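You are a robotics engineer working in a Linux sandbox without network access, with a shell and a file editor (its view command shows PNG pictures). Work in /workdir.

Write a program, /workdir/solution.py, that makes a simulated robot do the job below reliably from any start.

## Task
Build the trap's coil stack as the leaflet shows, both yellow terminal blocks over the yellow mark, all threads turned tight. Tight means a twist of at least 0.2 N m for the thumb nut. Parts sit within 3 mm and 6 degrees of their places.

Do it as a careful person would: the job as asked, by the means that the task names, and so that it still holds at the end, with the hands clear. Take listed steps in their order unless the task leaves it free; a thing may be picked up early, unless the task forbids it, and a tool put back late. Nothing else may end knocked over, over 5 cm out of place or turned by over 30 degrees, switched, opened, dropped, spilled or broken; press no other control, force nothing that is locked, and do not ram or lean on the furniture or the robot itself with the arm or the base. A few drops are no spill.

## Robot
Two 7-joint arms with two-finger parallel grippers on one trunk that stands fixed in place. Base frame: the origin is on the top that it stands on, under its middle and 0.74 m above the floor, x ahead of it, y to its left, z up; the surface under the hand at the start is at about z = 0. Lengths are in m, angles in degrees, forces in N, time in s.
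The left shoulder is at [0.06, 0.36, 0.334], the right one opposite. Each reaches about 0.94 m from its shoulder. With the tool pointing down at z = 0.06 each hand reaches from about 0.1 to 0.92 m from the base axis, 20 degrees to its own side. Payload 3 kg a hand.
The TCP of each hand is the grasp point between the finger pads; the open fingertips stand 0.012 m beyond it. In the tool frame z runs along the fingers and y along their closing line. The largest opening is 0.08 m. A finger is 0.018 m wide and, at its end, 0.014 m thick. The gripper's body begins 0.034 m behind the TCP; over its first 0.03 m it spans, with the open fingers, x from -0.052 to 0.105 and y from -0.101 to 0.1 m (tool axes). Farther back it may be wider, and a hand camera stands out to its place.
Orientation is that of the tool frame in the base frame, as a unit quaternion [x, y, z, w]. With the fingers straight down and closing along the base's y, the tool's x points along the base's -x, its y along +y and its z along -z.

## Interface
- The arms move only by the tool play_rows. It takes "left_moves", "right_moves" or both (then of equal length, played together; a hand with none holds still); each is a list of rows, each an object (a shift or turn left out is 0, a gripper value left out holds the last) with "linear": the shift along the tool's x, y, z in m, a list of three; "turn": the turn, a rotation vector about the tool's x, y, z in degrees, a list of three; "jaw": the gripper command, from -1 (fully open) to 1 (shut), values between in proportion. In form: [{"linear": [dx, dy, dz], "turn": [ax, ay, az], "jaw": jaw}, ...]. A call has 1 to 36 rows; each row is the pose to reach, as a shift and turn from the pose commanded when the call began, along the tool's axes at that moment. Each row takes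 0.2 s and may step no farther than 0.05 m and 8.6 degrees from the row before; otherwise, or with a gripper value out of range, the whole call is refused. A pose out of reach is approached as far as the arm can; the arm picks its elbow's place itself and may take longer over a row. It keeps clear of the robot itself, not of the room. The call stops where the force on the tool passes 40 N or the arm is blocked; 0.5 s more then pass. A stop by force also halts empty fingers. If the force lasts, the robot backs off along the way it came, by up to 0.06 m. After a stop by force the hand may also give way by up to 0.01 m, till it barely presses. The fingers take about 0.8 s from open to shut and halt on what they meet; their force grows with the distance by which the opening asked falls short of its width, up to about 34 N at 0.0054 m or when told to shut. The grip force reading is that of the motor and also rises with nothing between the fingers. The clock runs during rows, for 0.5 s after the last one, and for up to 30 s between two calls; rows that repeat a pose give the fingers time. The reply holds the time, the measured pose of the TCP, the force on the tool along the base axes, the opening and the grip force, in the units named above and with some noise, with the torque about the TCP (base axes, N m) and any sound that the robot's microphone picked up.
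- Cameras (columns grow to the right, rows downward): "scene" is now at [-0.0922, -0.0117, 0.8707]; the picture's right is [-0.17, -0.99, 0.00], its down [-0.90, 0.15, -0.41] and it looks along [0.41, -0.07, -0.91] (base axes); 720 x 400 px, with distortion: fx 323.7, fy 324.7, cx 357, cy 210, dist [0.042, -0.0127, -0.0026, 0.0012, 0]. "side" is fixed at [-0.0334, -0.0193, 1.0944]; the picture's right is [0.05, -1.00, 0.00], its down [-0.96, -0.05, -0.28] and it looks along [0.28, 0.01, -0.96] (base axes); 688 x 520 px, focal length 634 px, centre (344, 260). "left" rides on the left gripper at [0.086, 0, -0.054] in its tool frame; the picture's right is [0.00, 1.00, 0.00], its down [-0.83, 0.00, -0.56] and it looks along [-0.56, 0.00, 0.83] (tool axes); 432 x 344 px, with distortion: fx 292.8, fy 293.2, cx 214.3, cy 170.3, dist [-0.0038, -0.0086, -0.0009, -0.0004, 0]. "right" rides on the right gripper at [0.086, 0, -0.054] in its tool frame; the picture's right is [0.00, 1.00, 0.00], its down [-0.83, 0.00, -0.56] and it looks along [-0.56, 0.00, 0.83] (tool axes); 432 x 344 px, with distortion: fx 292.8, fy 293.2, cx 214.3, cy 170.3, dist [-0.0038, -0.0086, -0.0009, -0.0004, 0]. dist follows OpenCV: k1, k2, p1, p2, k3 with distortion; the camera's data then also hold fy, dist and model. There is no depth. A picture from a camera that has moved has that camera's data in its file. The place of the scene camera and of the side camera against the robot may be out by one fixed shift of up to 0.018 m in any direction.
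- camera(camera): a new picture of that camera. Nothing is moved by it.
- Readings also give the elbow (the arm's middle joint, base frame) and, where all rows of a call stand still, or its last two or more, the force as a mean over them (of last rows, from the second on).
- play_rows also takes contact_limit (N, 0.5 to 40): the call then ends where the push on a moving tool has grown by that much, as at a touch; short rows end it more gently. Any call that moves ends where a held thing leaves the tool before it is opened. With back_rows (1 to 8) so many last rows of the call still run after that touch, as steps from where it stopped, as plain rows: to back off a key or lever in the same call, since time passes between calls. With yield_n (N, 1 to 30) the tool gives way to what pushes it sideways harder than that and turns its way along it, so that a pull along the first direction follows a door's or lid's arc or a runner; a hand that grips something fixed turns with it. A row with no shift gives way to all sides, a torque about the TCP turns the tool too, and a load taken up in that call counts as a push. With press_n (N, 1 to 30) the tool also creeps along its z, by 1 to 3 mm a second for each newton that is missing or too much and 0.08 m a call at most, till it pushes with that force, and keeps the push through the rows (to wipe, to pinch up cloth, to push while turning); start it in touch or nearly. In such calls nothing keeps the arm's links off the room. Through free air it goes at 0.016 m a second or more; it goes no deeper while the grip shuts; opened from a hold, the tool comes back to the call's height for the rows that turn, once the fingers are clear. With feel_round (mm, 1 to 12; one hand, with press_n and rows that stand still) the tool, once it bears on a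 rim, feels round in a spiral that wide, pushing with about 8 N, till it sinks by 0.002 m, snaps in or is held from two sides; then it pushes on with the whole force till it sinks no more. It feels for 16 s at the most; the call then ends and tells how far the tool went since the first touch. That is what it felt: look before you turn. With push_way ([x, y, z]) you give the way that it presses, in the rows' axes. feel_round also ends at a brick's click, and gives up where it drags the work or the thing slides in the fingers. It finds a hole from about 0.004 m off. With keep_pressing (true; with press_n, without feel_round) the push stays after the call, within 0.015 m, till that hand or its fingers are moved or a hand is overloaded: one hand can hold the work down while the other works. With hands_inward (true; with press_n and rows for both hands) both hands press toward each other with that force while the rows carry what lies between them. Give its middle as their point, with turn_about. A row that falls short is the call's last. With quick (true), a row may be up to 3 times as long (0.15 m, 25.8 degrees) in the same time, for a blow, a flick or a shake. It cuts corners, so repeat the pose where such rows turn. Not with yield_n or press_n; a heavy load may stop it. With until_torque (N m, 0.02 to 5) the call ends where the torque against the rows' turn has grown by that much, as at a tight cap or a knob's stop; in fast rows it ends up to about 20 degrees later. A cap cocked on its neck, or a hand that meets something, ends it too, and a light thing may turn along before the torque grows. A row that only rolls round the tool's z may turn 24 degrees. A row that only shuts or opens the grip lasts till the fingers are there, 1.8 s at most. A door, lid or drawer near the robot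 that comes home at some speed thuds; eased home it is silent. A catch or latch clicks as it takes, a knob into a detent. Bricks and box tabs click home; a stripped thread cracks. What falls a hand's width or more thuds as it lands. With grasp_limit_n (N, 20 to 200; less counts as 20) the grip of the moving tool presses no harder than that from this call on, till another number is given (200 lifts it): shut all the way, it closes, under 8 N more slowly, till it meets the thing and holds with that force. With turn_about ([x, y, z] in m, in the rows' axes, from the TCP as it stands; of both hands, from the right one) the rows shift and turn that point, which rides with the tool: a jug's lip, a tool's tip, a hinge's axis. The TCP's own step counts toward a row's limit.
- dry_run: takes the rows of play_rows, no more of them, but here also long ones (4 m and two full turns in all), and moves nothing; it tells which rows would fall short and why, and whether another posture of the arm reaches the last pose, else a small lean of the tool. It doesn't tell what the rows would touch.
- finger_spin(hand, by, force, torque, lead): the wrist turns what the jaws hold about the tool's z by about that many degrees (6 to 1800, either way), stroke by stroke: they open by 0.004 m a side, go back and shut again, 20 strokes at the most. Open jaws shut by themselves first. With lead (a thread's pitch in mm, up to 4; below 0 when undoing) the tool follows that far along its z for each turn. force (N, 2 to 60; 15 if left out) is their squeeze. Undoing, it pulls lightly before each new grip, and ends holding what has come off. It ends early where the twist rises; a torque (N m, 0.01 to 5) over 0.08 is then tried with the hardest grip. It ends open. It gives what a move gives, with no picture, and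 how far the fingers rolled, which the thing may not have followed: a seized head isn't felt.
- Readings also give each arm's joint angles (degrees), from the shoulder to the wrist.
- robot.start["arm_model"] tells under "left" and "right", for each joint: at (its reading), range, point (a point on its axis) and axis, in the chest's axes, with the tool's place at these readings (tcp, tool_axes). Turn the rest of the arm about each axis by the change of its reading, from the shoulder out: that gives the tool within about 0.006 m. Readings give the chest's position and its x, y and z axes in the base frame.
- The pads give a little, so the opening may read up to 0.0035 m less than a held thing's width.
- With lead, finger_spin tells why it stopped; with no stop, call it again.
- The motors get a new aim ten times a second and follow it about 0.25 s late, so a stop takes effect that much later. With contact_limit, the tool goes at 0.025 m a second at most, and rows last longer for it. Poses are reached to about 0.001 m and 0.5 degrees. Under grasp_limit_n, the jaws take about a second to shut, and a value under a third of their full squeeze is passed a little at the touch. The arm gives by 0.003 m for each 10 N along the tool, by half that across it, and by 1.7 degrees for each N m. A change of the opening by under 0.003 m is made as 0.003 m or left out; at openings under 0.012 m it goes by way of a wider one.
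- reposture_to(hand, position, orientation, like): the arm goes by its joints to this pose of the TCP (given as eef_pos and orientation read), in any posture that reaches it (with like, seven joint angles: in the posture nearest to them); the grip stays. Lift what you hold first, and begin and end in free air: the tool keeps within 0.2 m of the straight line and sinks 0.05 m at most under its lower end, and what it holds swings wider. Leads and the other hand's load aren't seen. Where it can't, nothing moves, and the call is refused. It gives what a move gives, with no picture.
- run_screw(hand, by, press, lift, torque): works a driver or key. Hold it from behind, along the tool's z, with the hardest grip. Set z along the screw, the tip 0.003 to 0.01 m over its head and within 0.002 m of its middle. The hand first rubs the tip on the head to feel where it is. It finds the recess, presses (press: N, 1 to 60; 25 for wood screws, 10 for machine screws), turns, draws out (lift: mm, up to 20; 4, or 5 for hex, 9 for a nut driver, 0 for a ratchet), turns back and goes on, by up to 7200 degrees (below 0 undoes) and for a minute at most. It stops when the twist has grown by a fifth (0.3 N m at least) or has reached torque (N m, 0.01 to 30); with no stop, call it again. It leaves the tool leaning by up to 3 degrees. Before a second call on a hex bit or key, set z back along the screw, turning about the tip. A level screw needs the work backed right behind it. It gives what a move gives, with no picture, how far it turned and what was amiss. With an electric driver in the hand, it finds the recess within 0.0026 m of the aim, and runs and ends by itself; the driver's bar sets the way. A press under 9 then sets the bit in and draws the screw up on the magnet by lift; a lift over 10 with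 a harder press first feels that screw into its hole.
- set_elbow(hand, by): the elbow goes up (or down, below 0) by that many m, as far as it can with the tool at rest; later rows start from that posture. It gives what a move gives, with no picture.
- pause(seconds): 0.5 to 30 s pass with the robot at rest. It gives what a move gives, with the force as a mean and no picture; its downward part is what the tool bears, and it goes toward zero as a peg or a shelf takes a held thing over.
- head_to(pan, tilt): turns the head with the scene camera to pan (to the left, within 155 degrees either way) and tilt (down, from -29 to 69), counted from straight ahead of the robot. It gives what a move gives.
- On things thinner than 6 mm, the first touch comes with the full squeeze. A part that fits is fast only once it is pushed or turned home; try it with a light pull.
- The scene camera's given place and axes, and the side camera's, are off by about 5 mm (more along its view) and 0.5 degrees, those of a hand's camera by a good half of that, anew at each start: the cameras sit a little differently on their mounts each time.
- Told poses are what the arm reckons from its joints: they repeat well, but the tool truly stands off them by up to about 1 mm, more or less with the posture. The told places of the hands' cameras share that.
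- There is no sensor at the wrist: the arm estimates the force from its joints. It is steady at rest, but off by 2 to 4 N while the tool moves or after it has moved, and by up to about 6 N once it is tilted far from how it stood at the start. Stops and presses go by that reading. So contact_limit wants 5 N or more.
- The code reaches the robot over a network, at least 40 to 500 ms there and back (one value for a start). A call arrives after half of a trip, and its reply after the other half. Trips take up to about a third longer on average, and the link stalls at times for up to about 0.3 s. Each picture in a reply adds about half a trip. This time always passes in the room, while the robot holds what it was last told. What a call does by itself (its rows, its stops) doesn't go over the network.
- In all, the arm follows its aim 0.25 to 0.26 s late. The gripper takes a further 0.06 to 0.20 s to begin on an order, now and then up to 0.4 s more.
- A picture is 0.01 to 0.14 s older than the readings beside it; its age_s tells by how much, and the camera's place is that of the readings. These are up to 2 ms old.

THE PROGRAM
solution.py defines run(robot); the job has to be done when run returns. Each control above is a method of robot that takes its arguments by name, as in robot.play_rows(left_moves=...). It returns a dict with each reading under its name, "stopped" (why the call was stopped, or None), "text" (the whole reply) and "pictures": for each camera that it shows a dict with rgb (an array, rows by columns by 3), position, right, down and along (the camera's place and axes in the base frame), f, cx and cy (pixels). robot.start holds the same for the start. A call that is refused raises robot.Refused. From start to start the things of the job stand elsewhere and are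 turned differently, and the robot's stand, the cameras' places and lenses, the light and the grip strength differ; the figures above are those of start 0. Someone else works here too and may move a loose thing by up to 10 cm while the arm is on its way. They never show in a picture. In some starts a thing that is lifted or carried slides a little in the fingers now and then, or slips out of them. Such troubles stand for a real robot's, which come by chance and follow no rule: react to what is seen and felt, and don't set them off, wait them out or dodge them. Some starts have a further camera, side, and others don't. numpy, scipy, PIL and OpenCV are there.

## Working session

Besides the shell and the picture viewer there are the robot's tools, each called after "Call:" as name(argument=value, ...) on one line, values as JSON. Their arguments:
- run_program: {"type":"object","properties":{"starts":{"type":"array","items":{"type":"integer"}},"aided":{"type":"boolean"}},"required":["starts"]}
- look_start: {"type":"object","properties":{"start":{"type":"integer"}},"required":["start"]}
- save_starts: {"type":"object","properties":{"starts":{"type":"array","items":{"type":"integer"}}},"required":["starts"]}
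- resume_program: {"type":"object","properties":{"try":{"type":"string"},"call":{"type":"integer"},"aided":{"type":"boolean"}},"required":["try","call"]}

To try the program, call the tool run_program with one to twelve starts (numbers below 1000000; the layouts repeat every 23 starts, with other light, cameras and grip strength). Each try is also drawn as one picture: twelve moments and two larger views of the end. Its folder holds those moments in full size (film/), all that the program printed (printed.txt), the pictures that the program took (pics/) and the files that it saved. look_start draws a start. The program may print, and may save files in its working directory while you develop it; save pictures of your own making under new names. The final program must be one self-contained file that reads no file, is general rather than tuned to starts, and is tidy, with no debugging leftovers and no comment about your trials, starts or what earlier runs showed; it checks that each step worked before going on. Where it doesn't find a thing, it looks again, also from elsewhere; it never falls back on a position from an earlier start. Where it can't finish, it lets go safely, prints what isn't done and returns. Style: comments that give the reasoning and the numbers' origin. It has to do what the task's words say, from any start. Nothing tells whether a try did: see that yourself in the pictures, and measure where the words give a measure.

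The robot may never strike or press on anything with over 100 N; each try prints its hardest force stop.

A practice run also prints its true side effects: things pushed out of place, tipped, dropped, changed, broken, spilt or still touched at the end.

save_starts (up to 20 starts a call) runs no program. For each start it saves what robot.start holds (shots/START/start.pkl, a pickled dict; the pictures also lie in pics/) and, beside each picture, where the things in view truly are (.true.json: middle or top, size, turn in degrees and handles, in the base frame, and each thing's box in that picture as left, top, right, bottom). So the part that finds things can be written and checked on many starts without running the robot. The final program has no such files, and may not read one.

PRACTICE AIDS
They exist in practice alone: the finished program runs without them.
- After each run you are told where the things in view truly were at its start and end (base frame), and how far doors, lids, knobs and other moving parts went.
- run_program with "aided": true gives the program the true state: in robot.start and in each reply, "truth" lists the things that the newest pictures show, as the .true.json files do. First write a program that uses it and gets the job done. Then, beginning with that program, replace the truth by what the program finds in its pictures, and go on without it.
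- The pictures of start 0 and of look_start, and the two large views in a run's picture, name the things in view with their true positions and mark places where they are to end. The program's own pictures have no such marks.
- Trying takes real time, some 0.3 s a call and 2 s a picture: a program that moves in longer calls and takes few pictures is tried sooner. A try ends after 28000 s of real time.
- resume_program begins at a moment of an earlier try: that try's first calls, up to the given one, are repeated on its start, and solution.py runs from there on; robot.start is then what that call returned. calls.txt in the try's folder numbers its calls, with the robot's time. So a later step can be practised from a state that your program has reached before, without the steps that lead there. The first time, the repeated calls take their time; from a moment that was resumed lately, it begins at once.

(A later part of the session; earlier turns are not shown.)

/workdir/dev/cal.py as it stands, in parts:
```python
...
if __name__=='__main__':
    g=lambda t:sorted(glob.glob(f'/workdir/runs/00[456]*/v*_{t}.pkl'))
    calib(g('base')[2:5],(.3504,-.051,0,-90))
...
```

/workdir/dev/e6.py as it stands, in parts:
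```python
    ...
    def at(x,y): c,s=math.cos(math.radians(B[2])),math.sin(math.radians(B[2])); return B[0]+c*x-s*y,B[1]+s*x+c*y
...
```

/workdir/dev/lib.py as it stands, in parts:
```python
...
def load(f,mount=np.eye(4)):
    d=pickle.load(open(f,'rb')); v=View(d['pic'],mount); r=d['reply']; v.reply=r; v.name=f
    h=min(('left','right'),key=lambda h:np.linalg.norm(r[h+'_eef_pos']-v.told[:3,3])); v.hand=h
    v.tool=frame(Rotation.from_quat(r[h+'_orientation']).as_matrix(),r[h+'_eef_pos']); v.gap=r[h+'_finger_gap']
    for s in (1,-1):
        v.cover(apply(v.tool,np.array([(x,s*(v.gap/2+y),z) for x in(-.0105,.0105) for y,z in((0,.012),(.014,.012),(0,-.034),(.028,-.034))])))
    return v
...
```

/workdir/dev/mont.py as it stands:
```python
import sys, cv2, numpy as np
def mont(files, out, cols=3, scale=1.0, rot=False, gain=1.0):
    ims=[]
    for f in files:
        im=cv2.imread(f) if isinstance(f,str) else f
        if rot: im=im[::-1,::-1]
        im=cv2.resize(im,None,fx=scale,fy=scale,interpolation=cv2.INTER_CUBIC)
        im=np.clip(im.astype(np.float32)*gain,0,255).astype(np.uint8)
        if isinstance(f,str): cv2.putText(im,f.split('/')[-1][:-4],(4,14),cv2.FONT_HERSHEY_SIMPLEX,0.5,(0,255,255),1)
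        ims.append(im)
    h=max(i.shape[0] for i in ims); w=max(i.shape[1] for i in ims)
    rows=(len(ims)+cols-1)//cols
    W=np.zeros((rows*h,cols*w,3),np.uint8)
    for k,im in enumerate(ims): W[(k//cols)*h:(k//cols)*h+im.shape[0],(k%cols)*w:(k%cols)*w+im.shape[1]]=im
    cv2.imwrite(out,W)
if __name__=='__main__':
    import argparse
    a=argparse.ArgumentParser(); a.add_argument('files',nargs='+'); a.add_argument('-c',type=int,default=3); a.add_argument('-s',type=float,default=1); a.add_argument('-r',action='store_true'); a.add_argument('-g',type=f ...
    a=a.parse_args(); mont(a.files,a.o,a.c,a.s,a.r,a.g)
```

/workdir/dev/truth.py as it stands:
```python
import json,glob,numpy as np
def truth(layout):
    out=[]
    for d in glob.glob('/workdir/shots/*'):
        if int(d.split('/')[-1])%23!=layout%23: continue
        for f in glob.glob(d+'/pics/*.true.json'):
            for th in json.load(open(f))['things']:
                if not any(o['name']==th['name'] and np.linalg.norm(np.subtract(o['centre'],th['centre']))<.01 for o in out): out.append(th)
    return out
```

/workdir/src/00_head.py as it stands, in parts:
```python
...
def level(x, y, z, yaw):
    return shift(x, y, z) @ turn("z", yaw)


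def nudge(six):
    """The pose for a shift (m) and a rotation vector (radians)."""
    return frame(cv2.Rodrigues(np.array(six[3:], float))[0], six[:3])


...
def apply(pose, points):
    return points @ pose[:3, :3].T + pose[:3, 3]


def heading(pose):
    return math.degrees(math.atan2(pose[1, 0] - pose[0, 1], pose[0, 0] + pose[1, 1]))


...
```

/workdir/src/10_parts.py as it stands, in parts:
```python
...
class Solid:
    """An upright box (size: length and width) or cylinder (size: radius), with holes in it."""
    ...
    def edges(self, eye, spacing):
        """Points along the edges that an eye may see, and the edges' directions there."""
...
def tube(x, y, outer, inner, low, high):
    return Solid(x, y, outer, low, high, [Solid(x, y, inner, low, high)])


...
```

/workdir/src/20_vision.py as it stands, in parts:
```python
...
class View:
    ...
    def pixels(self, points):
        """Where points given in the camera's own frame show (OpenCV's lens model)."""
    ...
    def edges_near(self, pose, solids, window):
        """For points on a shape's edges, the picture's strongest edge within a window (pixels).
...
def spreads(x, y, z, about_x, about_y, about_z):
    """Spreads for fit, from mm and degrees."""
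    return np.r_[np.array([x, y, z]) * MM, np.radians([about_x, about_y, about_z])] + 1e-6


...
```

View /workdir/pics/m.png

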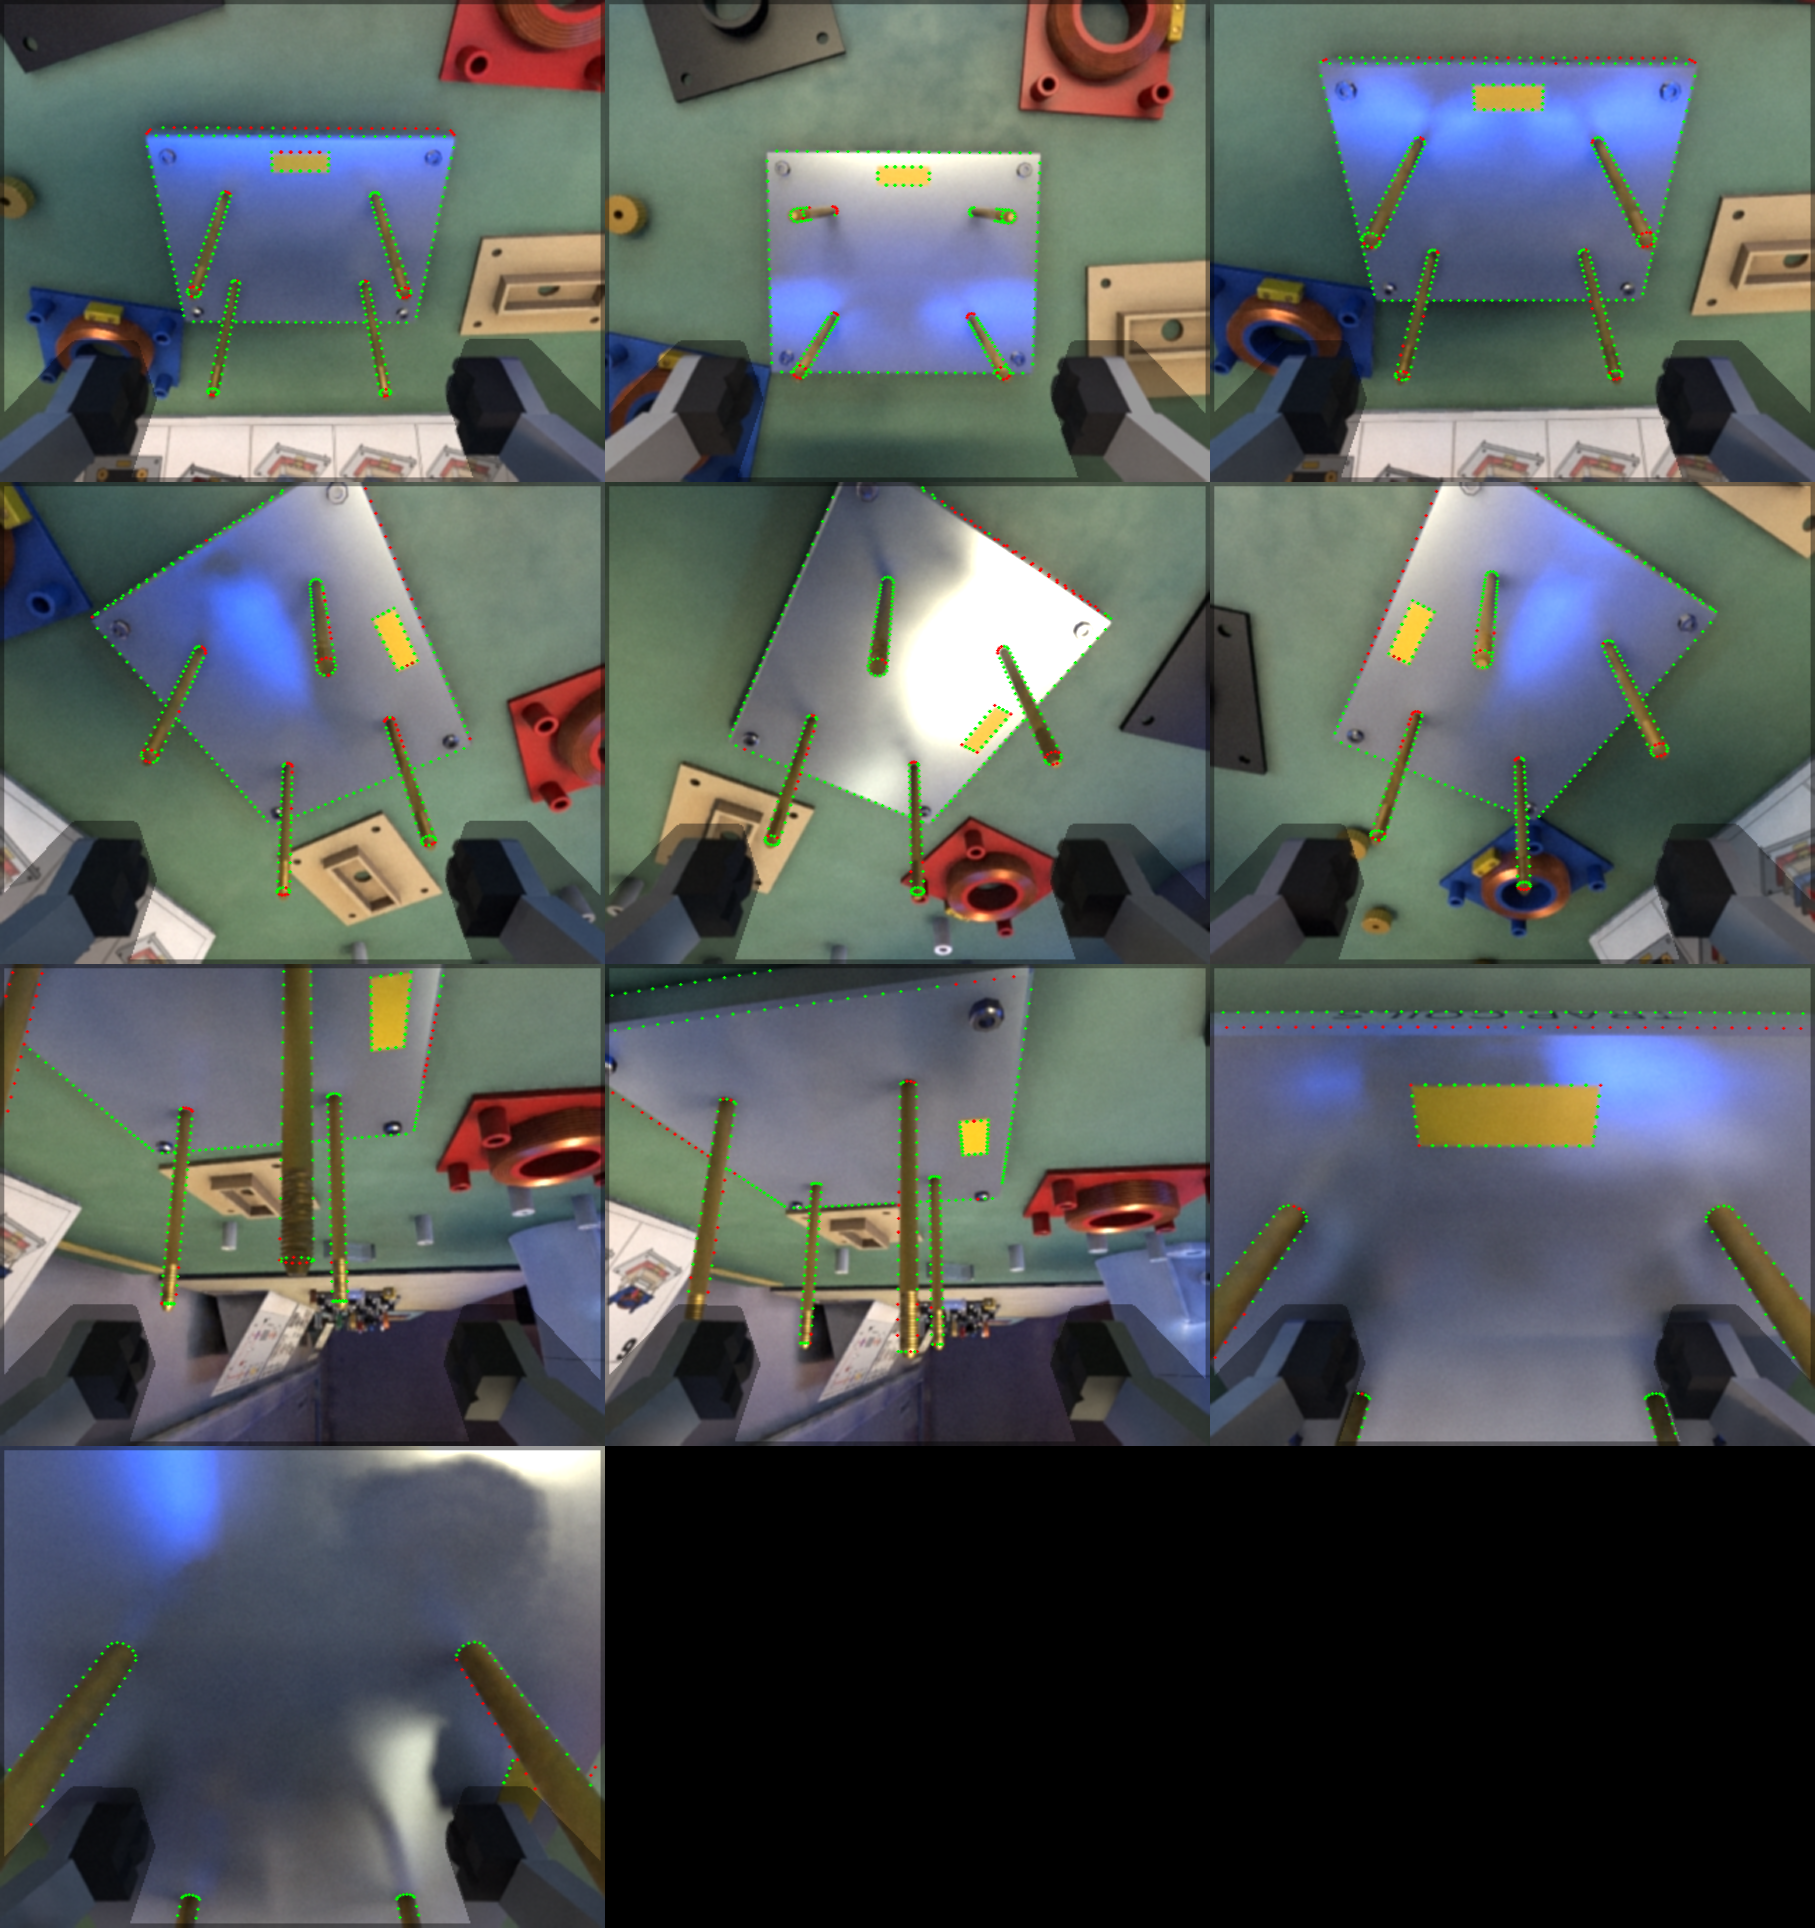

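```bash
cd /workdir; cat > dev/t_dims.py <<'EOF'
exec(open('/workdir/dev/lib.py').read())
g=lambda t,r='*':[v for v in (load(f) for f in sorted(glob.glob(f'/workdir/runs/{r}/v*_{t}.pkl'))) if v.hand=='right']
def joint(groups,D,free,mount0,fix=False):
    # groups: (views, solids(D), pose)
    z=np.r_[mount0,np.zeros(3*len(groups)),[D[k] for k in free]]
    def get(z,i): return groups[i][2]@nudge([z[6+3*i],z[7+3*i],0,0,0,z[8+3*i]])
    def dims(z): d=dict(D); d.update(zip(free,z[6+3*len(groups):])); return d
    nv=sum(len(g[0]) for g in groups); z=np.r_[z,np.zeros(6*nv)]; n0=len(z)-6*nv
    for W in (10,7,5,3,2,2,1.5,1.5):
        rows=[];k=0
        for i,(V,S,_) in enumerate(groups):
            for v in V:
                def M(z,i=i,v=v,k=k): return inv(v.told@nudge(z[n0+6*k:n0+6*k+6])@nudge(z[:6]))@get(z,i)
                sol=S(dims(z)); P,at,n,ok=v.edges_near(M(z),sol,W); P,at,n=P[ok],at[ok],n[ok]
                eye=inv(M(z))[:3,3]; sp=7*np.linalg.norm(eye)/v.focal[0]
                allp=lambda s:np.vstack([p[0] for so in s for e in (so,*so.holes) for p in e.edges(eye,sp)])
                A=allp(sol); idx=np.array([np.abs(A-p).sum(1).argmin() for p in P])
                r=lambda z,P:((v.pixels(apply(M(z),P))-at)*n).sum(1); r0=r(z,P); J=np.zeros((len(P),len(z)))
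                for j in [*range(6),*range(6+3*i,9+3*i),*range(n0+6*k,n0+6*k+6)]:
                    zz=z.copy(); zz[j]+=1e-5; J[:,j]=(r(zz,P)-r0)/1e-5
                for j in range(len(free)):
                    zz=z.copy(); zz[6+3*len(groups)+j]+=1e-5; A2=allp(S(dims(zz)))
                    if len(A2)==len(A): J[:,6+3*len(groups)+j]=(r(z,A2[idx])-r0)/1e-5
                rows.append((r0,J)); k+=1
        r0=np.concatenate([a for a,_ in rows]); J=np.vstack([b for _,b in rows])
        sig=np.r_[spreads(5,5,5,1,1,1)*(1e-4 if fix else 1),np.tile([.01,.01,.1],len(groups)),np.full(len(free),1 if W<6 else 1e-4),np.tile(spreads(.3,.3,.3,.05,.05,.05),nv)]
        pr=np.r_[np.zeros(n0),z[n0:]]; d=np.zeros(len(z))
        for _ in range(6):
            w=1/(1+((r0+J@d)/(W/3))**2)/(W/2)**2; d=-np.linalg.solve(J.T*w@J+np.diag(sig**-2.),J.T*w@r0+pr/sig**2)
        z=z+d
    print('mount',z[:3]*1e3,np.degrees(z[3:6]),'in',(abs(r0+J@d)<1).mean().round(3),{k:round(float(x),2) for k,x in dims(z).items() if k in free})
    return z[:6],dims(z),[get(z,i) for i in range(len(groups))]
base=lambda D:[Solid(0,D['my'],(D['mw'],D['md']),D['top'],D['top']+.1)]+[Solid(a*D['hx'],b*D['hy'],D['r'],D['top'],D['rt']) for a in(1,-1) for b in(1,-1)]
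H=lambda D,r,lo=0,hi=5:[Solid(a*D['hx'],b*D['hy'],r,lo,hi) for a in(1,-1) for b in(1,-1)]
cr=lambda D:[Solid(0,0,(118,96),0,D['t'],H(D,D['rh'],0,D['t'])+[Solid(0,0,D['rc'],0,D['t'])]),Solid(0,0,(D['ow'],D['od']),D['t'],16,[Solid(0,0,(D['iw'],D['id']),D['t'],16)])]
D=dict(my=-59.3,mw=34,md=12,top=14,hx=47,hy=36,r=3,rt=105,t=5,rh=3.5,rc=7.8,ow=79.4,od=31.6,iw=71,id=23)
VB=g('base','00[45]*')+g('tip')+g('deep0')[:1]+g('deep90')[:1]; VC=g('cradle','00[45]*')+g('cradle_pre'); print(len(VB),len(VC))
m,D,P=joint([(VB,base,level(.35,-.05,0,-90.3)),(VC,cr,level(.396,.139,0,-87))],D,list(D),np.array([.0005,-.001,-.0035,0,0,0])); print(P[0][:2,3],heading(P[0]),P[1][:2,3],heading(P[1])); np.save('/tmp/mount.npy',nudge(m))
bp=lambda D:[Solid(0,0,(D['w'],D['d']),0,D['bt'])]+base(D)
D.update(w=180,d=150,bt=12); joint([(VB,bp,P[0])],D,['w','d','bt'],m,True)
co=lambda D:[Solid(0,0,(118,96),0,5,H(D,D['rh'])+[Solid(0,0,D['ri'],0,5)]),tube(0,0,D['rw'],D['ri'],5,D['hw']),Solid(0,D['ty'],(D['tw'],D['td']),5,D['th'])]+[tube(x,y,D['ro'],D['rh'],5,22) for x,y in RODS]
E=dict(hx=47,hy=36,rh=4,ri=21,rw=37,hw=22,ty=-43.4,tw=26,td=8.4,th=16.3,ro=7)
joint([(g('blue','00[456]*')+g('blue_pre'),co,level(.46,-.211,0,-102)),(g('blue_grip'),co,level(.46,-.211,0,-102)),(g('red_pre')+g('red_grip'),co,level(.19,.079,0,177))],E,list(E)[2:],m,True)
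cl=lambda D:[Solid(0,0,(118,96),0,D['t'],H(D,D['rh'],0,D['t'])+[Solid(0,0,D['ri'],0,D['t'])]),tube(0,0,D['ro'],D['ri'],D['t'],D['h'])]
E=dict(hx=47,hy=36,rh=3.8,ri=16.4,ro=20.4,h=19,t=5); joint([(g('clamp','00[45]*')+g('clamp_pre'),cl,level(.18,-.159,0,-74))],E,list(E)[2:],m,True)
nu=lambda D:[tube(0,0,D['ro'],D['ri'],D['h0'],D['h']),tube(0,0,D['rb'],D['ri'],0,D['h0'])]
E=dict(ro=12.7,ri=3,h0=4,h=15,rb=8); joint([(g('nut','006*')+g('nut_pre')+g('nut_grip'),nu,level(.503,-.369,0,0))],E,list(E),m,True)
sl=lambda D:[tube(0,0,D['ro'],D['ri'],0,D['h'])]
E=dict(ro=8,ri=3.4,h=28); a,b=g('sleeve_pre','008*'),g('sleeve_grip','008*'); joint([([a[k],b[k]],sl,level(*p,0,0)) for k,p in enumerate([(.184,.161),(.247,.258),(.452,.248)])],E,list(E),m,True)
EOF
python3 dev/t_dims.py; python3 dev/mont.py runs/008_start0/v002*.png runs/009_start0/v008*.png runs/009_start0/v020*.png runs/008_start0/v020*.png -c 2 -s 2 -g 1.8 -o pics/m.png
```

```text
10 1
mount [ 0.273 -0.876 -3.283] [ 0.003  0.284 -0.215] in 0.954 {'my': -59.02, 'mw': 33.97, 'md': 11.97, 'top': 13.63, 'hx': 46.98, 'hy': 35.98, 'r': 2.85, 'rt': 104.1, 't': 4.57, 'rh': 3.5, 'rc': 7.83, 'ow': 79.45, 'od': 31.42, 'iw': 71.83, 'id': 25.37}
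[ 0.35 -0.05] -90.07637659119086 [0.396 0.139] -86.97288560314955
mount [ 0.273 -0.876 -3.283] [ 0.003  0.284 -0.215] in 0.931 {'w': 179.57, 'd': 149.84, 'bt': 11.91}
mount [ 0.273 -0.876 -3.284] [ 0.003  0.284 -0.215] in 0.898 {'rh': 4.11, 'ri': 20.84, 'rw': 36.24, 'hw': 22.21, 'ty': -43.24, 'tw': 25.92, 'td': 8.41, 'th': 16.35, 'ro': 6.82}
mount [ 0.273 -0.876 -3.283] [ 0.003  0.284 -0.215] in 0.866 {'rh': 3.75, 'ri': 15.95, 'ro': 20.3, 'h': 19.78, 't': 4.56}
mount [ 0.273 -0.876 -3.283] [ 0.003  0.284 -0.215] in 0.907 {'ro': 12.44, 'ri': 3.14, 'h0': 5.13, 'h': 14.79, 'rb': 7.63}
mount [ 0.273 -0.876 -3.283] [ 0.003  0.284 -0.215] in 0.944 {'ro': 8.02, 'ri': 3.28, 'h': 26.78}
```

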